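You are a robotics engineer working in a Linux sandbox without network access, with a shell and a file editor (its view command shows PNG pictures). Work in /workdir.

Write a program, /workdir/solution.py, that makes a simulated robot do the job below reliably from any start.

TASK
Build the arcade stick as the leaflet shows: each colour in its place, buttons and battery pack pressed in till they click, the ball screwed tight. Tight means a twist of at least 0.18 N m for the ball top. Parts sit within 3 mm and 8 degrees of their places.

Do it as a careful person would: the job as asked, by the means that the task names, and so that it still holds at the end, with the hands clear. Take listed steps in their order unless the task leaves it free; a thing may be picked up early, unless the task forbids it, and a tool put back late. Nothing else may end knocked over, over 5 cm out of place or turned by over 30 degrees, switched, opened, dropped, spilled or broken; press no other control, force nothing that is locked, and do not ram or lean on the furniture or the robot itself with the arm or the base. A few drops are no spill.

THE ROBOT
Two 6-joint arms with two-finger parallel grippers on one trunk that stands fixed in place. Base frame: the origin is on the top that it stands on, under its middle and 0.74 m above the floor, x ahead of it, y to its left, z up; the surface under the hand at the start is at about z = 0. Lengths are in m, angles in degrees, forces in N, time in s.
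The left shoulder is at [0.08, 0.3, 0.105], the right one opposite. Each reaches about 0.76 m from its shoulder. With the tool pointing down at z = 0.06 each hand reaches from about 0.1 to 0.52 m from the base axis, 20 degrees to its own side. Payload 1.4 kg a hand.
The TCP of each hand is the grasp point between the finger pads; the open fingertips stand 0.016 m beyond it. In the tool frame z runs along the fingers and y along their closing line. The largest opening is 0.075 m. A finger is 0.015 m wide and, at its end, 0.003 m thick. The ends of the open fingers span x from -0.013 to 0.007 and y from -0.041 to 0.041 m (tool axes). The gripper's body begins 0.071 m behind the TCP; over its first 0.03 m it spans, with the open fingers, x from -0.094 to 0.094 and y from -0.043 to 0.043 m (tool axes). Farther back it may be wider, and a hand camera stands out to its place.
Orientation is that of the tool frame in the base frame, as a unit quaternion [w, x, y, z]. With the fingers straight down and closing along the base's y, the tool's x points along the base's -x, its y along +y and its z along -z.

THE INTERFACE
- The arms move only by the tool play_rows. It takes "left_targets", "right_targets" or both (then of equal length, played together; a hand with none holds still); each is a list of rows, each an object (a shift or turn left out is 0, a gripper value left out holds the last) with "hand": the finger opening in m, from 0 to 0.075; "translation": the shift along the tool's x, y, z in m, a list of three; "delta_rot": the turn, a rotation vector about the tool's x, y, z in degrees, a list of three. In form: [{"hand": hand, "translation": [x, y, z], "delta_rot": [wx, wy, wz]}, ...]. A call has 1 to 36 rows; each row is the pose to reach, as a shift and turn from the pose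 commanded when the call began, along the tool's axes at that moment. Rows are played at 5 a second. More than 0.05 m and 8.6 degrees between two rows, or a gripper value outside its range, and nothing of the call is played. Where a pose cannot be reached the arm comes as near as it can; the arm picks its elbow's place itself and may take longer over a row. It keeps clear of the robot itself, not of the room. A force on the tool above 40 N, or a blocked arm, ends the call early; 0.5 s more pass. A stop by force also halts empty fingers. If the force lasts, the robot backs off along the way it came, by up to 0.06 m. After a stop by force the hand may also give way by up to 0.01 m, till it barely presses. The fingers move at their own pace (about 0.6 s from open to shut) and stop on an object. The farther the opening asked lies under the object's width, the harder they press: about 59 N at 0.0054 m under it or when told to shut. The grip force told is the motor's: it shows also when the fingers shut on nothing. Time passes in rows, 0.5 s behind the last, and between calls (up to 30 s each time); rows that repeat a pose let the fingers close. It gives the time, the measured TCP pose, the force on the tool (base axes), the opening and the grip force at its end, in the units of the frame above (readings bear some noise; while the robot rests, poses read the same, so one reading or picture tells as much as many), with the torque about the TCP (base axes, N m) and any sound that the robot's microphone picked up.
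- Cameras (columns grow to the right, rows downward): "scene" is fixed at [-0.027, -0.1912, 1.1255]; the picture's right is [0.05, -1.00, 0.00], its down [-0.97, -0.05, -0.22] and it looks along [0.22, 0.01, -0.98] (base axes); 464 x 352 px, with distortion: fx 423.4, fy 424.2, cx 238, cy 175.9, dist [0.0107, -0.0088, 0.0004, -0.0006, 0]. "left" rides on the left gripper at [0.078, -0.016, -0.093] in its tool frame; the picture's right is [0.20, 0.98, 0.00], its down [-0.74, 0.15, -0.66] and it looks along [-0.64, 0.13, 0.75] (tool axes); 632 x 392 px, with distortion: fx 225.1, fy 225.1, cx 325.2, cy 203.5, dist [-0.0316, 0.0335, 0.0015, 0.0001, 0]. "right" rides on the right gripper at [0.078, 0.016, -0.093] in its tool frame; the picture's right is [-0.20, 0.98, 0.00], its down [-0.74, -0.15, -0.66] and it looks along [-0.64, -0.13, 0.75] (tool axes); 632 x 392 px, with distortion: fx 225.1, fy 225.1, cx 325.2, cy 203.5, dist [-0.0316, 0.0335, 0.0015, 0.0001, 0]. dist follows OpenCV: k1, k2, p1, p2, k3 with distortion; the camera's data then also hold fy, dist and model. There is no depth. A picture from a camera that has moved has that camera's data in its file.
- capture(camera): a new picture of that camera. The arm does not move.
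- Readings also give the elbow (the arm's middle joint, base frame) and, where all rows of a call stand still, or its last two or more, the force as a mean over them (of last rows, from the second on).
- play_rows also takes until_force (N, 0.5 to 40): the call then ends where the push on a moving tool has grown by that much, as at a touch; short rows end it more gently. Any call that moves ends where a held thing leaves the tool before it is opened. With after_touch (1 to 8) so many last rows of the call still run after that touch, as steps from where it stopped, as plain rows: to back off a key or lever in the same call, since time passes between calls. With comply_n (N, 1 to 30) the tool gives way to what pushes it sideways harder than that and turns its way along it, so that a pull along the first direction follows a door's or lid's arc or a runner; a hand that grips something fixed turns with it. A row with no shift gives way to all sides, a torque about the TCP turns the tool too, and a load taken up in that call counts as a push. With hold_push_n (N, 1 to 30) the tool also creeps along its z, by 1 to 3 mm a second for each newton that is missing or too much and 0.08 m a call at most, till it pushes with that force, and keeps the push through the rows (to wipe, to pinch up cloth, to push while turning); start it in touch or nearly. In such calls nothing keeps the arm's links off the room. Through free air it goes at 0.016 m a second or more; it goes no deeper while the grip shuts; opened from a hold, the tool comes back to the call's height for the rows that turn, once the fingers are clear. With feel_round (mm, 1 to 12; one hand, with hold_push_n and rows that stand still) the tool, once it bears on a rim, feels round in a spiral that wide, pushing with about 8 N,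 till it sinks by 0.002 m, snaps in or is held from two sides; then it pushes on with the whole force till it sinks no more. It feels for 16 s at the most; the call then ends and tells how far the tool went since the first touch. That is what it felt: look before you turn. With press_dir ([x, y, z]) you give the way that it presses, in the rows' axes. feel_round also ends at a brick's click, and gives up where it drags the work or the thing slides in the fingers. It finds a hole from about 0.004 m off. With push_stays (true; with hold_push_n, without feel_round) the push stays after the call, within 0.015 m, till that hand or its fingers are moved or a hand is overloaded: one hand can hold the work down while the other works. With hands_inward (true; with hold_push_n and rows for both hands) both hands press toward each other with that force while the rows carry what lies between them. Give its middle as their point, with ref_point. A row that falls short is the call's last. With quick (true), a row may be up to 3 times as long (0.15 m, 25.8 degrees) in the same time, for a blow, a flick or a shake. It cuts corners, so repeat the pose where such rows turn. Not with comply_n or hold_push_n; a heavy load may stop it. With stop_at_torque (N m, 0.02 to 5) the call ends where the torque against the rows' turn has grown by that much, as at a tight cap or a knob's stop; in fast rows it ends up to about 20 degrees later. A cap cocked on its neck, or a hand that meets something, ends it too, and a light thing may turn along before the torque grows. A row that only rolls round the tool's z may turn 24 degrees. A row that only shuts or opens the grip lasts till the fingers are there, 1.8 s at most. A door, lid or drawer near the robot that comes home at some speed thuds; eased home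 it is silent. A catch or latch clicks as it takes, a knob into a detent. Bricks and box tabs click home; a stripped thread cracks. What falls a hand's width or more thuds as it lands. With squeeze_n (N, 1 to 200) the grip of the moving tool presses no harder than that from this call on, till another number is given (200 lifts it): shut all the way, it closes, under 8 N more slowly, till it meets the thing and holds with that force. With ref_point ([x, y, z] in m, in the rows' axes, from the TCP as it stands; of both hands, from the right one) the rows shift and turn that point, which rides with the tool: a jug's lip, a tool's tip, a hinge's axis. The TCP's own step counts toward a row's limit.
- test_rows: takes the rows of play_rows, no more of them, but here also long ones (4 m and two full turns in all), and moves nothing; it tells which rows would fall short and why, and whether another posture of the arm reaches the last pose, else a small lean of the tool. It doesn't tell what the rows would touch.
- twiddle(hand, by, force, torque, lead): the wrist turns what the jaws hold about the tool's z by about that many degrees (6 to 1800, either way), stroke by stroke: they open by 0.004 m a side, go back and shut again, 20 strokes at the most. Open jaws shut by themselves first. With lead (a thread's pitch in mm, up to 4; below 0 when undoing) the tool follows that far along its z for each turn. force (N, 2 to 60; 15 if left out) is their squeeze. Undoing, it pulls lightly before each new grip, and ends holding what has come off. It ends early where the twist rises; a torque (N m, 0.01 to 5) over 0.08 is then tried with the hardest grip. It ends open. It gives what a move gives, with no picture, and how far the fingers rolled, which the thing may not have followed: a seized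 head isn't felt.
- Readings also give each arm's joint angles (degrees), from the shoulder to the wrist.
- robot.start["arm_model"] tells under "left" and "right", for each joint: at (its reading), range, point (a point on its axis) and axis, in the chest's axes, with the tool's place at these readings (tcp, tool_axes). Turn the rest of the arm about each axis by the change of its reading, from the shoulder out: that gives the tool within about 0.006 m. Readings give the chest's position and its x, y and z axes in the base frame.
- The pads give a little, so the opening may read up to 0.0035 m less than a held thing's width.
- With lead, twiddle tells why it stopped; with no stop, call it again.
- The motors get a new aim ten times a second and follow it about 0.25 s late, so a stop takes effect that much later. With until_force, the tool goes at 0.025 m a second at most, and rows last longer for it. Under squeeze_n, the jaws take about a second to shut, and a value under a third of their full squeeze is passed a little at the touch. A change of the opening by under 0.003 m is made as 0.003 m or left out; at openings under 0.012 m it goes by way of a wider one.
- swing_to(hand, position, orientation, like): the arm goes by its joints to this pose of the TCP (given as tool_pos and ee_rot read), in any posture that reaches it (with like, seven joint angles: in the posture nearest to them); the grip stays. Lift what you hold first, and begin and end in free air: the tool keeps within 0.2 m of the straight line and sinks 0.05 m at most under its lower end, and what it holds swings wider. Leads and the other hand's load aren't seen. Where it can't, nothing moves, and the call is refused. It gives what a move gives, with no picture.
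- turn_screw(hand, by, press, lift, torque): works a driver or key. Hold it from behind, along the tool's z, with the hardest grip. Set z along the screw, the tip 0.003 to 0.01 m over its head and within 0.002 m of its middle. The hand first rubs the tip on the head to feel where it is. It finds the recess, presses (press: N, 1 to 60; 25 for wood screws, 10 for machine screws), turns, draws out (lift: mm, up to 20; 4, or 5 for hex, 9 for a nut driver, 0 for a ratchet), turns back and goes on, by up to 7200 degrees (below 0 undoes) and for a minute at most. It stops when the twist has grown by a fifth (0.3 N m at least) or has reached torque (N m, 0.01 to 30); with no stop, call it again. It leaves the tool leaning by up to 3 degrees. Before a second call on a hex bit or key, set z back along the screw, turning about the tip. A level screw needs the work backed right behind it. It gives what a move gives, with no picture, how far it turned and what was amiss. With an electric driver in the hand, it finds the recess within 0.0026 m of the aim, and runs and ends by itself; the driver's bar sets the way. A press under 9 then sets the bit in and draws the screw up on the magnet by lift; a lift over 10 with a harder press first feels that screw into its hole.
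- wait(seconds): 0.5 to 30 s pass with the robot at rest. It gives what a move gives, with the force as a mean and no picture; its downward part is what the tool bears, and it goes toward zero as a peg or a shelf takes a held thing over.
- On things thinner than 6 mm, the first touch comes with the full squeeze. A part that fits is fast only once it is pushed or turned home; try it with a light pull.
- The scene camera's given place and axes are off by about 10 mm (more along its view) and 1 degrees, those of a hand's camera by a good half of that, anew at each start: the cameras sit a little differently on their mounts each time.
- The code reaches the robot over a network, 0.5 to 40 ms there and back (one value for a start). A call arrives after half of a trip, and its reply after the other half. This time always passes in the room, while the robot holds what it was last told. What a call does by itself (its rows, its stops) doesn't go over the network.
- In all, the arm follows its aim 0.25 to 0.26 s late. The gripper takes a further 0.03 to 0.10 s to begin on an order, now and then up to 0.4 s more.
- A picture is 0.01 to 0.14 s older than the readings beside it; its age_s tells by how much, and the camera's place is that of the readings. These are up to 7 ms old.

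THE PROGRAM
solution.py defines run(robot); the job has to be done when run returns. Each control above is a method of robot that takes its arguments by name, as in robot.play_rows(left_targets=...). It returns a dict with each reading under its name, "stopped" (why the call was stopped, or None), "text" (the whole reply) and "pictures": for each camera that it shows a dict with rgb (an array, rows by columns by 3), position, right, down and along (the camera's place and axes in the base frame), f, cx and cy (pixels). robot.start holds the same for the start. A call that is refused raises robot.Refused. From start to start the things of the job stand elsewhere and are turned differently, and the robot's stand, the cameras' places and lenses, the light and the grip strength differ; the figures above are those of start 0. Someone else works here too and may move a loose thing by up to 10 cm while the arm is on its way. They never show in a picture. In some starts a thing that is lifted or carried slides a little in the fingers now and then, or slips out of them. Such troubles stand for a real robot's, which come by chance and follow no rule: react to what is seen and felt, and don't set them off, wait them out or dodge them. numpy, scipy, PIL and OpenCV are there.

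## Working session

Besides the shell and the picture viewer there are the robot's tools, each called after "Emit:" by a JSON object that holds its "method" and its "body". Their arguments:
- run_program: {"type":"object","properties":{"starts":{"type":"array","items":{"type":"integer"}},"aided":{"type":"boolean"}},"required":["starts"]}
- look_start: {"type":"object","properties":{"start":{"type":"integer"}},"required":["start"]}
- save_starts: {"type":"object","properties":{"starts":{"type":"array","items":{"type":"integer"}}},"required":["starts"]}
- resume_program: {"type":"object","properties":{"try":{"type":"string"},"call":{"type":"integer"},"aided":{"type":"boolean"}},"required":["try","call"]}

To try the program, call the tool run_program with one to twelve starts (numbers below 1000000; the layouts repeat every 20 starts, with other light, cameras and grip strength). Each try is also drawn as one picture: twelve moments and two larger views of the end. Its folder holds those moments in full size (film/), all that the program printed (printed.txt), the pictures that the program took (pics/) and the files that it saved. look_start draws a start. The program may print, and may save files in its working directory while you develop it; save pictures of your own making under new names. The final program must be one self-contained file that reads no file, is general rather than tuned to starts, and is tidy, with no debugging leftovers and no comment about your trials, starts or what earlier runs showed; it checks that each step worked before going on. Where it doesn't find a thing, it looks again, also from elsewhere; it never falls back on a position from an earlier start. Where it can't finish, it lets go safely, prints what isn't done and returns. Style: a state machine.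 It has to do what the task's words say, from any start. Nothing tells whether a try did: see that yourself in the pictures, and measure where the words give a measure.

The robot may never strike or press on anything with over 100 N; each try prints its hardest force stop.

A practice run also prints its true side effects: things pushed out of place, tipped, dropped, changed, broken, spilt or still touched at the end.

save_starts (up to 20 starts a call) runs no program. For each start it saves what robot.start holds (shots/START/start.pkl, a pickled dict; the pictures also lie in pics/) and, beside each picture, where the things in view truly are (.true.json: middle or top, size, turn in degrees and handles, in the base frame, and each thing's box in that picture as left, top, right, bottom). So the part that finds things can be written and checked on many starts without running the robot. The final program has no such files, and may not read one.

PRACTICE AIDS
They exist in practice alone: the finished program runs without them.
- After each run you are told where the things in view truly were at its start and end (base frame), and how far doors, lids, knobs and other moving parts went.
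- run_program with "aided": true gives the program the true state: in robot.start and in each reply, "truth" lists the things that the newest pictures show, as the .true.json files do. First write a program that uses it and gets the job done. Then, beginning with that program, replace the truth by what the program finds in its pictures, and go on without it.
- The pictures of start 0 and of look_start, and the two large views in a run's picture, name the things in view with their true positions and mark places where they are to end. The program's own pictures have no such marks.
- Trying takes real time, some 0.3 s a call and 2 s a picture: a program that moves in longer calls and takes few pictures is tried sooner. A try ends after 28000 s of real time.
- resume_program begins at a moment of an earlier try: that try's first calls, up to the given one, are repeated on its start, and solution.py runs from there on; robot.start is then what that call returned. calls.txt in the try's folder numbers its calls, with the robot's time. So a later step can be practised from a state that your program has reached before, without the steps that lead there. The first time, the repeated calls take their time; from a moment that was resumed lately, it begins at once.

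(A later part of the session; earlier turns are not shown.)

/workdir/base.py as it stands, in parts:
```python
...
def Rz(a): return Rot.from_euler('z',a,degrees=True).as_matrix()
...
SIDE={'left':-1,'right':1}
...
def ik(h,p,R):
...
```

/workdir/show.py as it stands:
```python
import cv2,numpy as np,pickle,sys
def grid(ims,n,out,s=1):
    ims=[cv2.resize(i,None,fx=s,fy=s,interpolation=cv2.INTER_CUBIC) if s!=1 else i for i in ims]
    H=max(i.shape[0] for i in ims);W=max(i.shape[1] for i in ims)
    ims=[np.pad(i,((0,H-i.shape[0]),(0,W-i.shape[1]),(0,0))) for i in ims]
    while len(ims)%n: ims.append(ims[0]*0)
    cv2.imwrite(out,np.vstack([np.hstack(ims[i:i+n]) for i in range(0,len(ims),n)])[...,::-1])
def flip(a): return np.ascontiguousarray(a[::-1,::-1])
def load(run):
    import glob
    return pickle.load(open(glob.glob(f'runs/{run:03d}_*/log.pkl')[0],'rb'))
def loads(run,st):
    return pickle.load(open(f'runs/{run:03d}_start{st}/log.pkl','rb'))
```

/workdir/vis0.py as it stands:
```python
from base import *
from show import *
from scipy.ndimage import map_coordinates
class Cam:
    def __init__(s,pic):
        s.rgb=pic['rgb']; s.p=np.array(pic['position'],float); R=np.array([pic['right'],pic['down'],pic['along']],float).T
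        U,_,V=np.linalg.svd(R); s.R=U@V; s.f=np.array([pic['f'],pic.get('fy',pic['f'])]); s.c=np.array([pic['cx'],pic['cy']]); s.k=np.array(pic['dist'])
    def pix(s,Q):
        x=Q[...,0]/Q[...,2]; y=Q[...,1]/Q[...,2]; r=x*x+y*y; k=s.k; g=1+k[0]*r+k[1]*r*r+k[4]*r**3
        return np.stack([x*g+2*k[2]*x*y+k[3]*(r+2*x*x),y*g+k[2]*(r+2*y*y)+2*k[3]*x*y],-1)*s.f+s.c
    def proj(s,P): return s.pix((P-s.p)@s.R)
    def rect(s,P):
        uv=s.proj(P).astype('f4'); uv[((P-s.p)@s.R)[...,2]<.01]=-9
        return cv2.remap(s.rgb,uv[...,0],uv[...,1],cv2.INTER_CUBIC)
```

```bash
cd /workdir; cat > sc.py <<'EOF'
from vis0 import *
import re,collections
from scipy.optimize import minimize
np.set_printoptions(suppress=True,linewidth=200,precision=3)
D=load(7); C=collections.Counter(); S=[]
for h,kind,p,R,t in D:
    if t.startswith('every'): k='ok'
    else:
        rows=re.search(r'short: row ([\d, ]+)',t).group(1).strip(); k=rows+'|'+('body' if 'body' in t else re.search(r'\(row \d: ([^;]*)',t).group(1)[:25])+'|'+('noclear' if 'no clear' in t else 'another' if 'another' in t else '')
    C[kind,k]+=1
    if k=='ok' or (k.startswith('3|body') and 'noclear' in k): S.append((h,kind,p,R,k=='ok'))
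for k,v in sorted(C.items()): print(k,v)
def local(h,p,R):
    q=ik(h,p,R); A=Rz(SIDE[h]*q[0]); return q,A.T@(p-[.06,-.3*SIDE[h],0]),A.T@R
A=[(h,)+local(h,p,R)+(y,) for h,kind,p,R,y in S if kind==0 and np.hypot(*p[:2])>.17]
P=np.array([a[2] for a in A]);RR=np.array([a[3] for a in A]);Q=np.radians([a[1][1] for a in A]);Y=np.array([a[4] for a in A]); s=np.array([SIDE[a[0]] for a in A])
def seg(X,a,d,l):
    t=np.clip(((X-a)*d).sum(-1),0,l); return np.linalg.norm(X-a-t[:,None]*d,axis=1)
def clear(z):
    d=np.c_[np.sin(Q),Q*0,np.cos(Q)]; out=[]
    for pt,r1,r2 in ((np.c_[s*0+z[0],s*z[1],s*0+z[2]],z[3],z[4]),(np.tile([z[5],0,z[6]],(len(s),1)),z[7],z[7]),(np.tile([z[8],0,z[9]],(len(s),1)),z[10],z[10])):
        X=P+np.einsum('nij,nj->ni',RR,pt); out+=[seg(X,np.array([.02,0,.105]),d,.26)-r1,seg(X,np.array([z[11],0,0]),np.tile([0,0,1.],(len(s),1)),z[12])-r2]
    return np.array(out)
def loss(z): return np.logaddexp(0,-(2*Y-1)*clear(z).min(0)/.003).mean()
z=minimize(loss,[.08,.016,-.1,.06,.06,0,-.06,.07,0,0,.05,0,.1],method='Powell').x; c=clear(z); m=c.min(0)
print(len(Y),Y.mean(),z,((m>0)!=Y).mean(),np.bincount(c.argmin(0)[~Y]),np.sort(m[~Y])[-8:],np.sort(m[Y])[:8])
A=[(h,p,R,y) for h,kind,p,R,y in S if kind==1]
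P=np.array([a[1] for a in A]);RR=np.array([a[2] for a in A]);Y=np.array([a[3] for a in A]); s=np.array([SIDE[a[0]] for a in A])
k=np.array([np.linalg.norm(a[1][:2]-[.06,-.3*SIDE[a[0]]])>.17 for a in A]); P,RR,Y,s=P[k],RR[k],Y[k],s[k]
def clear(z):
    out=[]
    for pt,r1 in ((np.c_[s*0+z[0],s*z[1],s*0+z[2]],z[3]),(np.tile([z[4],0,z[5]],(len(s),1)),z[6]),(np.tile([z[7],0,z[8]],(len(s),1)),z[9])):
        X=P+np.einsum('nij,nj->ni',RR,pt); out+=[seg(X,np.array([z[10],z[11],0]),np.tile([0,0,1.],(len(s),1)),z[12])-r1]
    return np.array(out)
z=minimize(loss,[.08,.016,-.1,.06,-.07,-.08,.07,0,0,.05,0,0,.12],method='Powell').x; c=clear(z); m=c.min(0)
print(len(Y),Y.mean(),z,((m>0)!=Y).mean(),np.bincount(c.argmin(0)[~Y]),np.sort(m[~Y])[-8:],np.sort(m[Y])[:8])
EOF
python3 sc.py
```

```text
(0, '1, 2, 3|body|another') 12
(0, '1, 2, 3|body|noclear') 44
(0, '1, 2|body|another') 3
(0, '1, 3|body|noclear') 1
(0, '2, 3|body|another') 8
(0, '2, 3|body|noclear') 32
(0, '2, 3|joint 4 at its end (1 is |another') 28
(0, '2, 3|joint 4 at its end (1 is |noclear') 38
(0, '2, 3|joint 6 at its end (1 is |another') 9
(0, '2, 3|joint 6 at its end (1 is |noclear') 11
(0, '2|body|another') 1
(0, '2|joint 4 at its end (1 is |another') 79
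(0, '2|joint 4 at its end (1 is |noclear') 2
(0, '3|body|another') 4
(0, '3|body|noclear') 468
(0, 'ok') 700
(1, '1, 2, 3|joint 4 at its end (1 is |another') 31
(1, '1, 2, 3|joint 4 at its end (1 is |noclear') 2
(1, '1, 2|joint 4 at its end (1 is |another') 56
(1, '1, 2|joint 4 at its end (1 is |noclear') 1
(1, '1|joint 4 at its end (1 is |another') 5
(1, '2, 3|joint 4 at its end (1 is |another') 16
(1, '2, 3|joint 4 at its end (1 is |noclear') 11
(1, '2, 3|joint 4, 6 at its end (1 |another') 1
(1, '2, 3|joint 6 at its end (1 is |another') 16
(1, '2, 3|joint 6 at its end (1 is |noclear') 28
(1, '2|joint 4 at its end (1 is |another') 57
(1, '2|joint 6 at its end (1 is |another') 3
(1, '2|joint 6 at its end (1 is |noclear') 1
(1, '3|body|another') 4
(1, '3|body|noclear') 176
(1, 'ok') 552
1151 0.5942658557775847 [  0.068   0.019  -0.183   0.093  18.127  -0.012  -0.069   0.103  -0.014   0.031   0.077   0.    -28.26 ] 0.08688097306689835 [145   0 313   0   9] [0.019 0.019 0.021 0.021 0.028 0.03  0.031 0.034] [-0.018 -0.017 -0.017 -0.014 -0.011 -0.01  -0.01  -0.01 ]
579 0.8048359240069085 [ 0.042  0.006 -0.09   0.066 -0.044 -0.146  0.099 -0.042  0.103  0.062 -0.015 -0.004  0.159] 0.03626943005181347 [31 78  4] [0.002 0.003 0.003 0.003 0.006 0.008 0.01  0.033] [-0.017 -0.013 -0.009 -0.008 -0.004 -0.003 -0.001 -0.001]
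```

```bash
cd /workdir && ls && cat base.py && cat vis0.py && cat show.py
```

```text
ba1.pkl
ba1.py
ba2.py
base.py
chk.py
e1.py
e2.py
e3.py
e4.py
fr.py
lay.py
pics
runs
sc.py
shots
show.py
solution.py
start0
v
vis0.py
import numpy as np, pickle, cv2
from scipy.spatial.transform import Rotation as Rot
def q2R(q): return Rot.from_quat([q[1],q[2],q[3],q[0]]).as_matrix()
def R2q(R):
    q=Rot.from_matrix(R).as_quat(); return [float(q[3]),float(q[0]),float(q[1]),float(q[2])]
DOWN=np.diag([-1.,1,-1])
def Rz(a): return Rot.from_euler('z',a,degrees=True).as_matrix()
def Ry(a): return Rot.from_euler('y',a,degrees=True).as_matrix()
def Rx(a): return Rot.from_euler('x',a,degrees=True).as_matrix()
SIDE={'left':-1,'right':1}
def fk(h,q):
    s=SIDE[h]; A=Rz(s*q[0]); a=np.radians(q[1]); b=np.radians(q[1]+q[2]-13.77); c=np.radians(q[1]+q[2]+q[3])
    w=np.array([.02+.264*np.sin(a)+.2523*np.sin(b)+.074*np.sin(c),0,.105+.264*np.cos(a)+.2523*np.cos(b)+.074*np.cos(c)])
    R=A@Ry(q[1]+q[2]+q[3])@Rx(s*(q[4]-90))@Rz(s*q[5])
    return np.array([.06,-.3*s,0])+A@w+R@np.array([.044,0,.1663]),R
def ik(h,p,R):
    s=SIDE[h]; w=np.array(p)-R@np.array([.044,0,.1663])-np.array([.06,-.3*s,.105])
    az=np.degrees(np.arctan2(w[1],w[0])); M=Rz(-az)@R
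    pit,rx,rz=Rot.from_matrix(M).as_euler('YXZ',degrees=True); pit%=360
    r=np.hypot(w[0],w[1])-.02-.074*np.sin(np.radians(pit)); z=w[2]-.074*np.cos(np.radians(pit))
    c=(r*r+z*z-.264**2-.2523**2)/(2*.264*.2523)
    if abs(c)>1: return None
    e=np.arccos(c); q1=np.degrees(np.arctan2(r,z)-np.arctan2(.2523*np.sin(e),.264+.2523*np.cos(e))); q2=np.degrees(e)+13.77
    return np.array([s*az,q1,q2,pit-q1-q2,90+s*rx,s*rz])
LO=np.array([-148,-88,20,-87,2,-117]);HI=np.array([173,118,175,87,178,117])
def ok(h,p,R):
    q=ik(h,p,R); return q is not None and (q>LO).all() and (q<HI).all()
class Bot:
    def __init__(s,robot):
        s.r=robot; s.last=robot.start; s.log=[]; s.cmd={}
        for h in SIDE: s.cmd[h]=[np.array(robot.start[h+'_tool_pos']),q2R(robot.start[h+'_ee_rot'])]
        s.log.append(dict(kind='start',r=robot.start))
    def swing(s,h,p,R):
        s.last=s.r.swing_to(hand=h,position=[float(x) for x in p],orientation=R2q(R)); s.cmd[h]=[np.array(p,float),R]
        s.rec('swing',h)
    def rec(s,k,h,**kw):
        r=s.last; p=np.array(r[h+'_tool_pos']); R=q2R(r[h+'_ee_rot'])
        extra=[l for l in r['text'].split('\n') if not l.startswith(('left_','right_','chest','time_s')) and 'joints allow' not in l]
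        print(k,h,'t',r['time_s'],'cmd',s.cmd[h][0].round(4),'err',((p-s.cmd[h][0])*1e3).round(1),Rot.from_matrix(R@s.cmd[h][1].T).as_rotvec(degrees=True).round(1),'F',r[h+'_ft_force'],'op',r[h+'_opening'],r[h+'_finger_force'],r['stopped'] or '',extra or '')
        s.log.append(dict(kind=k,h=h,r=r,cmd=[x.copy() for x in s.cmd[h]],**kw))
    def rows(s,h,poses,hand=None,**kw):
        p0,R0=s.cmd[h]
        rows=[dict(translation=[float(x) for x in R0.T@(np.array(p)-p0)],delta_rot=[float(x) for x in Rot.from_matrix(R0.T@R).as_rotvec(degrees=True)]) for p,R in poses]
        if hand is not None:
            for r in rows: r['hand']=hand
        s.last=s.r.play_rows(**{h+'_targets':rows},**kw); s.cmd[h]=[np.array(poses[-1][0],float),poses[-1][1]]
        s.rec('rows',h); return s.last
    def move(s,h,p,R=None,hand=None,step=.03,hold=0,**kw):
        p0,R0=s.cmd[h]
        if R is None: R=R0
        if not ok(h,p,R): print('UNREACH',p,ik(h,p,R)); return None
        d=np.array(p)-p0; w=Rot.from_matrix(R0.T@R).as_rotvec(degrees=True)
        n=int(max(1,np.ceil(np.linalg.norm(d)/step),np.ceil(np.linalg.norm(w)/7)))
        P=[(p0+d*(i+1)/n,R0@Rot.from_rotvec(w*(i+1)/n,degrees=True).as_matrix()) for i in range(n)]
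        return s.rows(h,P+[P[-1]]*hold,hand,**kw)
    def cap(s,c,tag=''):
        r=s.r.capture(camera=c); s.log.append(dict(kind='cap',c=c,pic=r['pictures'][c],r=s.last,truth=r.get('truth'),tag=tag)); return r['pictures'][c]
    def save(s): pickle.dump(s.log,open('log.pkl','wb'))
from base import *
from show import *
from scipy.ndimage import map_coordinates
class Cam:
    def __init__(s,pic):
        s.rgb=pic['rgb']; s.p=np.array(pic['position'],float); R=np.array([pic['right'],pic['down'],pic['along']],float).T
        U,_,V=np.linalg.svd(R); s.R=U@V; s.f=np.array([pic['f'],pic.get('fy',pic['f'])]); s.c=np.array([pic['cx'],pic['cy']]); s.k=np.array(pic['dist'])
    def pix(s,Q):
        x=Q[...,0]/Q[...,2]; y=Q[...,1]/Q[...,2]; r=x*x+y*y; k=s.k; g=1+k[0]*r+k[1]*r*r+k[4]*r**3
        return np.stack([x*g+2*k[2]*x*y+k[3]*(r+2*x*x),y*g+k[2]*(r+2*y*y)+2*k[3]*x*y],-1)*s.f+s.c
    def proj(s,P): return s.pix((P-s.p)@s.R)
    def rect(s,P):
        uv=s.proj(P).astype('f4'); uv[((P-s.p)@s.R)[...,2]<.01]=-9
        return cv2.remap(s.rgb,uv[...,0],uv[...,1],cv2.INTER_CUBIC)
import cv2,numpy as np,pickle,sys
def grid(ims,n,out,s=1):
    ims=[cv2.resize(i,None,fx=s,fy=s,interpolation=cv2.INTER_CUBIC) if s!=1 else i for i in ims]
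    H=max(i.shape[0] for i in ims);W=max(i.shape[1] for i in ims)
    ims=[np.pad(i,((0,H-i.shape[0]),(0,W-i.shape[1]),(0,0))) for i in ims]
    while len(ims)%n: ims.append(ims[0]*0)
    cv2.imwrite(out,np.vstack([np.hstack(ims[i:i+n]) for i in range(0,len(ims),n)])[...,::-1])
def flip(a): return np.ascontiguousarray(a[::-1,::-1])
def load(run):
    import glob
    return pickle.load(open(glob.glob(f'runs/{run:03d}_*/log.pkl')[0],'rb'))
def loads(run,st):
    return pickle.load(open(f'runs/{run:03d}_start{st}/log.pkl','rb'))
```

```bash
cd /workdir && cat ba1.py && cat ba2.py && cat fr.py && cat e4.py
```

```text
from vis0 import *
from scipy.optimize import least_squares
from scipy.ndimage import gaussian_filter1d
L=[e for e in load(4) if e['kind']=='cap']
L=[e for e in L if e['c']!='scene']
g0=np.array([-15,3,28.7,13.5,73,13.5,118,8,-15,-44,29,-33.5,73.5,-33.5,118,-39,60,64,106,64,15.2,12,-78,57,28,15.5])
def model(g):
    P=[];N=[];K=[]
    a=np.linspace(0,2*np.pi,24,endpoint=False); n=np.stack([np.cos(a),np.sin(a)],1)
    for i in range(10):
        P.append(g[2*i:2*i+2]+n*g[20 if i<8 else 21]);N.append(n);K+=[i]*24
    for c,hs,m,k,cut in((g[22:24],g[24:26],6,10,3),(np.zeros(2),np.array([150,90]),24,11,16)):
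        for ax in(0,1):
            for s in(-1,1):
                t=np.linspace(-1,1,m)*(hs[1-ax]-cut); p=np.zeros((m,2)); p[:,ax]=s*hs[ax]; p[:,1-ax]=t
                nn=np.zeros((m,2)); nn[:,ax]=s; P.append(p+c);N.append(nn);K+=[k]*m
    P=np.vstack(P)/1e3;N=np.vstack(N)
    return np.c_[P,np.zeros(len(P))],np.c_[-N[:,1],N[:,0],np.zeros(len(P))],np.c_[N,np.zeros(len(P))],np.array(K)
FM={'right':np.array([[140,0],[112,100],[140,145],[244,230],[254,226],[222,48],[305,42],[360,72],[362,150],[372,205],[382,203],[470,100],[496,38],[450,0]]),
    'left':np.array([[88,0],[130,75],[232,204],[244,200],[256,44],[405,20],[405,80],[372,226],[384,226],[440,150],[556,70],[490,0]])}
def xf(x,R0,t0):
    R=Rot.from_rotvec(x[:3]).as_matrix(); return R@R0,R@t0+x[3:]
views=[]
for e in L:
    c=Cam(e['pic']); A=Rz(-87); R0=c.R.T@A; t0=c.R.T@(np.array([.263,-.042,.048])-c.p)
    m=np.zeros(c.rgb.shape[:2],'u1'); cv2.fillPoly(m,[np.array([631,391])-FM[e['c']]],1); m=cv2.dilate(m,np.ones((7,7)))
    views.append(dict(c=c,R0=R0,t0=t0,x=np.zeros(6),m=m,im=np.sqrt(cv2.GaussianBlur(c.rgb.astype('f4'),(0,0),.7)+5),e=e))
def meas(v,g,Lp):
    P,T,N,K=model(g); R,t=xf(v['x'],v['R0'],v['t0']); Q=P@R.T+t; c=v['c']
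    uv=c.pix(Q); tt=c.pix(Q+1e-4*T@R.T)-uv; tt/=np.linalg.norm(tt,axis=1)[:,None]; n=np.c_[tt[:,1],-tt[:,0]]
    n*=np.sign(((c.pix(Q+1e-4*N@R.T)-uv)*n).sum(1))[:,None]
    ok=(Q[:,2]>.02)&(uv>3).all(1)&(uv<[628,388]).all(1)&(np.hypot(*(Q[:,:2]/Q[:,2:]).T)<1.75)
    ok[ok]&=v['m'][uv[ok,1].astype(int),uv[ok,0].astype(int)]==0
    d=np.arange(-Lp-2,Lp+2.1,.5); S=uv[:,None,None]+d[None,:,None,None]*n[:,None,None]+np.array([-1.,0,1])[None,None,:,None]*tt[:,None,None]
    S=S.reshape(len(P),-1,2).astype('f4'); pr=cv2.remap(v['im'],S[...,0],S[...,1],cv2.INTER_LINEAR,borderMode=cv2.BORDER_REPLICATE).reshape(len(P),len(d),3,3).mean(2)
    gr=gaussian_filter1d(pr,1.5,axis=1,order=1); s=np.where((K==11)[:,None],gr[...,0],gr[...,2]*.6+gr[...,0]*.4)[:,4:-4]; d=d[4:-4]
    s=np.maximum(s,0); j=(s*np.exp(-d**2/(2*Lp**2))).argmax(1).clip(1,len(d)-2); i=np.arange(len(P))
    a,b,cc=s[i,j-1],s[i,j],s[i,j+1]; off=d[j]+.5*np.clip((a-cc)/(2*(a-2*b+cc)-1e-9),-1,1)
    ok&=b>.08
    return np.where(ok)[0],(uv+off[:,None]*n)[ok],n[ok]
def res(v,x,P,ob):
    R,t=xf(x,v['R0'],v['t0']); return ((v['c'].pix(P[ob[0]]@R.T+t)-ob[1])*ob[2]).sum(1)
g=g0.copy()
for v in views:
    for Lp in(16,12,8,5,3):
        ob=meas(v,g,Lp); P=model(g)[0]
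        v['x']=least_squares(lambda x:np.r_[res(v,x,P,ob),x[:3]/.05,x[3:]/.01],v['x'],loss='cauchy',f_scale=Lp/5).x
V=[v for v in views if v['e']['tag']=='case']
for it in range(2):
    obs=[meas(v,g,3) for v in V]
    def F(z):
        P=model(z[:26])[0]; 
        for v in V: v['c'].f=np.array([225.1,225.1])
        return np.concatenate([res(v,z[26+6*i:32+6*i],P,obs[i]) for i,v in enumerate(V)])
    s=least_squares(F,np.r_[g,np.concatenate([v['x'] for v in V])],loss='cauchy',f_scale=.4,x_scale='jac',max_nfev=25); g=s.x[:26]
    for i,v in enumerate(V): v['x']=s.x[26+6*i:32+6*i]
    print(g.round(2),np.median(abs(s.fun)))
np.set_printoptions(suppress=True,linewidth=200)
for v in views:
    for Lp in(3,3):
        ob=meas(v,g,Lp); P=model(g)[0]
        s=least_squares(lambda x:res(v,x,P,ob),v['x'],loss='cauchy',f_scale=.4); v['x']=s.x
    R,t=xf(v['x'],v['R0'],v['t0']); Rw=Rz(-87)@R.T; pw=np.array([.263,-.042,.048])-Rw@t; c=v['c']; h=v['e']['c']
    v['Rw']=Rw;v['pw']=pw
    tcp=np.array(v['e']['r'][h+'_tool_pos']); tw=pw+Rw@c.R.T@(tcp-c.p)
    print(h,v['e']['tag'],len(ob[0]),np.median(abs(s.fun)).round(2),tcp,'dcam',((pw-c.p)*1e3).round(1),'dtcp',((tw-tcp)*1e3).round(1),Rot.from_matrix(Rw@c.R.T).as_rotvec(degrees=True).round(2))
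pickle.dump((g,[(v['Rw'],v['pw'],v['e']) for v in views]),open('ba1.pkl','wb'))
from vis0 import *
from scipy.optimize import least_squares
from scipy.ndimage import gaussian_filter1d
np.set_printoptions(suppress=True,linewidth=200)
def nominal(h):
    s=SIDE[h]; R=np.array([[-.2*s,.98,0],[-.7395,-.151*s,-.656],[-.643,-.1325*s,.754]]).T; U,_,V=np.linalg.svd(R); return U@V,np.array([.0776,.016*s,-.0938])
groups=[]
for st in(30,50,70):
    L=loads(5,st)
    for h in SIDE: groups.append((h,[(e['pic'],e['r'][h+'_opening']) for e in L if e['kind']=='cap' and e['tag']=='finger' and e['c']==h]))
for i in range(20):
    d=pickle.load(open(f'shots/{i}/start.pkl','rb'))
    for h in SIDE: groups.append((h,[(d['pictures'][h],d[h+'_opening'])]))
c=Cam(groups[1][1][0][0]); R,p=nominal('right')
V0=[]
for a,b in(((265,194.1),(383.2,173.6)),((249,226),(405.5,201.4)),((193.6,287.7),(486,268)),((271.8,208.2),(382.3,187.7)),((280,312.7),(412,328.6))):
    f=lambda v:np.r_[c.pix((v*[1,-1,1]-[0,.037,0]-p)@R)-a,c.pix((v+[0,.037,0]-p)@R)-b]
    s=least_squares(f,np.zeros(3)); print((s.x*1e3).round(1),s.fun.round(1))
# x0,z0,y1, knee3, shoulder3, x4,z4, x5 (z5=-25)
g=np.array([7,0,2.3, 8,7,-11.5, 9,19,0, -4,-45,0.])
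def verts(g): return np.array([[g[0],g[1],16],[g[0],g[2],16],g[3:6],[g[6],g[7],-40],[g[9],g[8],16],[g[10],g[11],-25]])/1e3
ED=[(0,1,2,.3,.7),(1,2,8,.1,.8),(2,3,10,.12,.85),(4,0,4,.2,.8),(5,4,14,.15,.95)]
def model(g,o,h):
    V=verts(g); P=[];T=[];S=[];K=[]
    for s in(-1,1):
        W=(V+[0,o/2,0])*[1,s,1]
        for k,(a,b,n,t0,t1) in enumerate(ED):
            if k>=3 and o/2-s*.016*SIDE[h]<.008: continue
            if k==0 and o<.005: pass
            t=np.linspace(t0,t1,n)[:,None]; P.append(W[a]*(1-t)+W[b]*t); T.append(np.tile(W[b]-W[a],(n,1))); S+=[s]*n;K+=[k]*n
    return np.vstack(P),np.vstack(T),np.array(S),np.array(K)
def cam(h,x):
    R,p=nominal(h); return Rot.from_rotvec(x[:3]).as_matrix()@R,p+x[3:]
G=[dict(h=h,x=np.zeros(6),v=[dict(c=Cam(p),o=o,im=np.sqrt(cv2.GaussianBlur(p['rgb'].astype('f4'),(0,0),.6).mean(2)+5)) for p,o in vs]) for h,vs in groups]
def meas(G,v,g,Lp):
    P,T,S,K=model(g,v['o'],G['h']); R,p=cam(G['h'],G['x']); c=v['c']; uv=c.pix((P-p)@R); tt=c.pix((P+1e-3*T-p)@R)-uv; tt/=np.linalg.norm(tt,axis=1)[:,None]
    n=np.c_[tt[:,1],-tt[:,0]]*S[:,None]
    d=np.arange(-Lp-2,Lp+2.1,.5); Q=(uv[:,None]+d[None,:,None]*n[:,None]).astype('f4'); pr=cv2.remap(v['im'],Q[...,0],Q[...,1],cv2.INTER_LINEAR,borderMode=cv2.BORDER_REPLICATE)
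    s=gaussian_filter1d(pr,1.2,axis=1,order=1)[:,4:-4]; d=d[4:-4]; s=np.maximum(s,0)
    j=(s*np.exp(-d**2/(2*Lp**2))).argmax(1).clip(1,len(d)-2); i=np.arange(len(P)); a,b,cc=s[i,j-1],s[i,j],s[i,j+1]; off=d[j]+.5*np.clip((a-cc)/(2*(a-2*b+cc)-1e-9),-1,1)
    ok=b>.2; return np.where(ok)[0],(uv+off[:,None]*n)[ok],n[ok]
def res(G,x,g):
    R,p=cam(G['h'],x); return np.concatenate([((v['c'].pix((model(g,v['o'],G['h'])[0][v['ob'][0]]-p)@R)-v['ob'][1])*v['ob'][2]).sum(1) for v in G['v']])
def fit(Gs,Ls):
  for k in Gs:
    for Lp in Ls:
        for v in k['v']: v['ob']=meas(k,v,g,Lp)
        s=least_squares(lambda x:np.r_[res(k,x,g),x[:3]/.008*.5,x[3:]/.003*.5],k['x'],loss='cauchy',f_scale=max(Lp/4,.6),x_scale=.001); k['x']=s.x; k['e']=np.median(abs(s.fun)); k['n']=len(s.fun)
fit(G[:6],(24,16,12,8))
for it in range(7):
    for k in G[:6]:
        for v in k['v']: v['ob']=meas(k,v,g,8 if it<4 else 3)
    def F(z): return np.concatenate([np.r_[res(k,z[12+6*i:18+6*i],z[:12]),z[12+6*i:15+6*i]/.008*.5,z[15+6*i:18+6*i]/.003*.5] for i,k in enumerate(G[:6])]+[[(z[0]-7)*5]])
    s=least_squares(F,np.r_[g,np.concatenate([k['x'] for k in G[:6]])],loss='soft_l1',f_scale=.6,x_scale='jac',max_nfev=20); g=s.x[:12]
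    for i,k in enumerate(G[:6]): k['x']=s.x[12+6*i:18+6*i]
    print(g.round(2),np.median(abs(s.fun)))
fit(G,(24,16,10,6,3,3))
for k in G[:6]: print(k['h'],np.degrees(k['x'][:3]).round(2),(k['x'][3:]*1e3).round(1),round(k['e'],2),k['n'])
X=np.array([k['x'] for k in G if k['e']<.3]); print(np.median(X,0)*[57,57,57,1e3,1e3,1e3],X.std(0)*[57,57,57,1e3,1e3,1e3])
k=G[1];out=[]
for v in(k['v'][2],k['v'][5]):
    im=cv2.resize(v['c'].rgb[150:330,180:500],None,fx=3,fy=3,interpolation=cv2.INTER_CUBIC); R,p=cam(k['h'],k['x'])
    for u in v['c'].pix((model(g,v['o'],k['h'])[0]-p)@R): cv2.circle(im,tuple(np.round((u-[180,150])*3+1).astype(int)),1,(255,0,0),-1)
    out.append(im)
grid(out,2,'v/a.png')
from vis0 import *
np.set_printoptions(suppress=True,linewidth=200,precision=2)
def qmeas(r,h):
    q=np.delete(r[h+'_joint angles'],2).astype(float); p=np.array(r[h+'_tool_pos'])
    p0=fk(h,q)[0]; J=np.array([(fk(h,q+1e-3*e)[0]-p0)/1e-3 for e in np.eye(6)]).T
    return q+J.T@np.linalg.solve(J@J.T+np.eye(3)*(1e-4/.03)**2,p-p0), p-p0
rows=[]
for L in (load(4),loads(5,30),loads(5,50),loads(5,70)):
    prev={}
    for e in L:
        if e['kind'] in('rows','swing'):
            h=e['h']; q,d=qmeas(e['r'],h); c=ik(h,*e['cmd'])
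            if h in prev: rows.append(np.r_[q-prev[h],c-q,d*1e3,q])
            prev[h]=q
rows=np.array(rows)
print(rows[24:66,:15])
for j in range(6):
    for s in(1,-1):
        for lo,hi in((.15,1),(1,5),(5,200)):
            m=(s*rows[:,j]>lo)&(s*rows[:,j]<hi); print(j,s,lo,m.sum(),rows[m,6+j].mean().round(2),rows[m,6+j].std().round(2),end=' | ')
        print()
print('----')
def jac(h,q):
    p0,R0=fk(h,q); J=[]
    for e in np.eye(6):
        p,R=fk(h,q+1e-3*e); J.append(np.r_[p-p0,Rot.from_matrix(R@R0.T).as_rotvec()]/np.radians(1e-3))
    return np.array(J).T
X=[];Y=[]
for L in (load(4)[:],loads(5,30)[:30],loads(5,50)[:30],loads(5,70)[:30]):
    for e in L:
        if e['kind'] in('rows','swing'):
            h=e['h']; q,d=qmeas(e['r'],h); c=ik(h,*e['cmd'])
            if abs(c-q).max()>1.3: continue
            X.append(np.radians(c-q)); Y.append(jac(h,q).T@np.r_[e['r'][h+'_ft_force'],e['r'][h+'_wrist_torque']])
X=np.array(X);Y=np.array(Y)
for j in range(6): print(j,np.polyfit(X[:,j],Y[:,j],1),np.corrcoef(X[:,j],Y[:,j])[0,1])
import sys,time
def run(robot):
    b=Bot(robot); so=sys.stdout; sys.stdout=open('out.txt','w'); D=[]
    rng=np.random.default_rng(0); t0=time.time()
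    try:
        b.swing('right',[.32,-.295,.12],DOWN); b.swing('left',[.32,.295,.12],DOWN)
        b.move('right',b.cmd['right'][0],hand=.04,hold=3);b.move('left',b.cmd['left'][0],hand=.04,hold=3)
        while len(D)<2400:
            h='right' if rng.random()<.7 else 'left'; s=SIDE[h]; base=np.array([.06,-.3*s,0])
            if len(D)%5<3:
                a=rng.uniform(-100,100); p=base+Rz(a)@[rng.uniform(.06,.19),0,0]; tilt=rng.uniform(-10,35); kind=0
            else:
                p=np.array([rng.uniform(.04,.18),-s*rng.uniform(-.12,.2),0]); a=np.degrees(np.arctan2(*(p-base)[1::-1])); tilt=rng.uniform(-15,15); kind=1
            p[2]=rng.choice([.025,.035,rng.uniform(.03,.15)]); R=Rz(a+rng.uniform(-110,110))@Ry(tilt)@DOWN
            if not ok(h,p,R): continue
            p0,R0=b.cmd[h]; mid=base+Rz(a)@[.26,0,.1] if kind==0 else np.array([.27,p[1],.1])
            rows=[dict(translation=[float(x) for x in R0.T@(np.array(P)-p0)],delta_rot=[float(x) for x in Rot.from_matrix(R0.T@Q).as_rotvec(degrees=True)]) for P,Q in ((mid,Rz(a)@DOWN if kind==0 else DOWN),(mid,R),(p,R))]
            D.append((h,kind,p,R,robot.test_rows(**{h+'_targets':rows})['text']))
            if time.time()-t0>450: break
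    finally: pickle.dump(D,open('log.pkl','wb')); sys.stdout.close(); sys.stdout=so
```

View /workdir/start0/pics/000_scene.png

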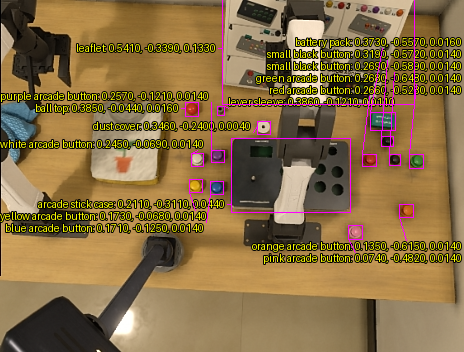

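```bash
cd /workdir && cat > t.py <<'E'
from vis0 import *
L=[e for e in loads(5,30) if e['kind']=='cap']
print([(i,e['c'],e['tag']) for i,e in enumerate(L)])
ims=[flip(e['pic']['rgb']) for e in L if e['tag']!='finger' and e['c']!='scene']
grid(ims[:9],3,'v/a.png')
import json
print(json.dumps(L[-1]['truth'])[:1500])
E
python t.py; cat lay.py; cat e3.py; ls runs shots/0 shots/0/pics
```

```text
[(0, 'left', 'finger'), (1, 'right', 'finger'), (2, 'left', 'finger'), (3, 'right', 'finger'), (4, 'left', 'finger'), (5, 'right', 'finger'), (6, 'left', 'finger'), (7, 'right', 'finger'), (8, 'left', 'finger'), (9, 'right', 'finger'), (10, 'left', 'finger'), (11, 'right', 'finger'), (12, 'left', 'white arcade button'), (13, 'left', 'white arcade button'), (14, 'left', 'white arcade button'), (15, 'left', 'lever sleeve'), (16, 'left', 'lever sleeve'), (17, 'left', 'lever sleeve'), (18, 'left', 'dust cover'), (19, 'left', 'dust cover'), (20, 'left', 'dust cover'), (21, 'left', 'ball top'), (22, 'left', 'ball top'), (23, 'left', 'ball top'), (24, 'right', 'battery pack'), (25, 'right', 'battery pack'), (26, 'right', 'battery pack'), (27, 'right', 'small black button'), (28, 'right', 'small black button'), (29, 'right', 'small black button'), (30, 'left', 'grip'), (31, 'left', 'grip')]
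[{"name": "arcade stick case", "centre": [0.263, -0.042, 0.044], "size": [0.3, 0.18, 0.088], "yaw": -87.0, "tilt": 0, "foot_top_z": [0.0, 0.088]}, {"name": "dust cover", "centre": [0.315, 0.162, 0.004], "size": [0.036, 0.036, 0.008], "yaw": -71.0, "tilt": 0, "foot_top_z": [0.0, 0.008]}, {"name": "lever sleeve", "centre": [0.321, 0.269, 0.011], "size": [0.017, 0.017, 0.022], "yaw": -81.0, "tilt": 0, "foot_top_z": [0.0, 0.022]}, {"name": "red arcade button", "centre": [0.245, -0.243, 0.014], "size": [0.034, 0.034, 0.029], "yaw": -92.0, "tilt": 0, "foot_top_z": [0.0, 0.029]}, {"name": "yellow arcade button", "centre": [0.099, 0.126, 0.014], "size": [0.034, 0.034, 0.029], "yaw": -113.0, "tilt": 0, "foot_top_z": [0.0, 0.029]}, {"name": "green arcade button", "centre": [0.241, -0.299, 0.014], "size": [0.034, 0.034, 0.029], "yaw": -98.0, "tilt": 0, "foot_top_z": [0.0, 0.029]}, {"name": "blue arcade button", "centre": [0.182, 0.209, 0.014], "size": [0.034, 0.034, 0.029], "yaw": -117.0, "tilt": 0, "foot_top_z": [0.0, 0.029]}, {"name": "orange arcade button", "centre": [0.118, -0.171, 0.014], "size": [0.034, 0.034, 0.029], "yaw": -61.0, "tilt": 0, "foot_top_z": [0.0, 0.029]}, {"name": "white arcade button", "centre": [0.372, 0.247, 0.014], "size": [0.034, 0.034, 0.029], "yaw": -76.0, "tilt": 0, "foot_top_z": [0.0, 0.029]}, {"name": "purple arcade button", "centre": [0.256, 0.216, 0.014], "size": [0.034, 0.034, 0.029], "yaw": -84.0, "tilt": 0, "foot_top_z": [0.0, 0.029]}, {"name": "pink
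from vis0 import *
import json
out=[]
for i in (10,11,3,7,17,0):
    d=pickle.load(open(f'shots/{i}/start.pkl','rb')); c=Cam(d['pictures']['scene'])
    X,Y=np.meshgrid(np.arange(.75,-.2,-.0025),np.arange(.55,-.95,-.0025),indexing='ij')
    im=c.rect(np.stack([X,Y,X*0],-1)); im[20::40]=im[20::40]//2+[0,80,100]; im[:,20::40]=im[:,20::40]//2+[0,80,100]; im[300,:]=255; im[:,220]=255
    out.append(im)
grid(out,3,'v/a.png')
import sys
def run(robot):
    b=Bot(robot); so=sys.stdout; sys.stdout=open('out.txt','w')
    try:
        b.swing('right',[.36,-.295,.14],DOWN); b.swing('left',[.36,.295,.14],DOWN)
        h='right'
        def test(p,R):
            p0,R0=b.cmd[h]; mid=np.array([.3,-.3,.14])
            rows=[dict(translation=[float(x) for x in R0.T@(np.array(P)-p0)],delta_rot=[float(x) for x in Rot.from_matrix(R0.T@R).as_rotvec(degrees=True)]) for P in (mid,[p[0],p[1],.14],p)]
            return robot.test_rows(right_targets=rows)
        print(test([.1,-.3,.03],DOWN))
        for z in (.035,.075,.11):
            for r in (.08,.10,.12,.14,.16,.18,.2):
                for yaw in (0,20,40,60,80,100):
                    t=test([.06+r,-.3,z],Rz(yaw)@DOWN)['text']; print(z,r,yaw,t[:260].replace('\n',' '))
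                    if 'short' not in t or 'no row' in t.lower(): break
        for p in ([.07,-.09,.035],[.05,-.06,.035],[.07,.0,.035],[.1,.1,.035],[.07,-.45,.035],[.06,-.42,.035]):
            for yaw in (0,45,90,-90):
                print(p,yaw,test(p,Rz(yaw)@DOWN)['text'][:260].replace('\n',' '))
        b.move(h,[.3,-.2,.14],DOWN,hand=0.)
        b.move(h,[.12,-.03,.12],Rz(60)@DOWN)
        b.move(h,[.12,-.03,.045],Rz(60)@DOWN)
        for z in (.03,.02,.01,0,-.01,-.02,-.03,-.01,.01,.04):
            b.move(h,[.12,-.03,z],hold=3)
        b.move(h,[.12,-.03,.0],step=.004,until_force=6); print(b.last['text'])
        b.rows(h,[b.cmd[h]]*8,hold_push_n=20); print(b.last['text'])
        b.rows(h,[b.cmd[h]]*3); print(b.last['text'])
    finally: b.save(); sys.stdout.close(); sys.stdout=so
runs:
002_start10
003_start10
004_start10
005_start30
005_start50
005_start70
006_start10
007_start1

shots/0:
pics
start.pkl

shots/0/pics:
000_left.json
000_left.png
000_left.true.json
000_right.json
000_right.png
000_right.true.json
000_scene.json
000_scene.png
000_scene.true.json
```

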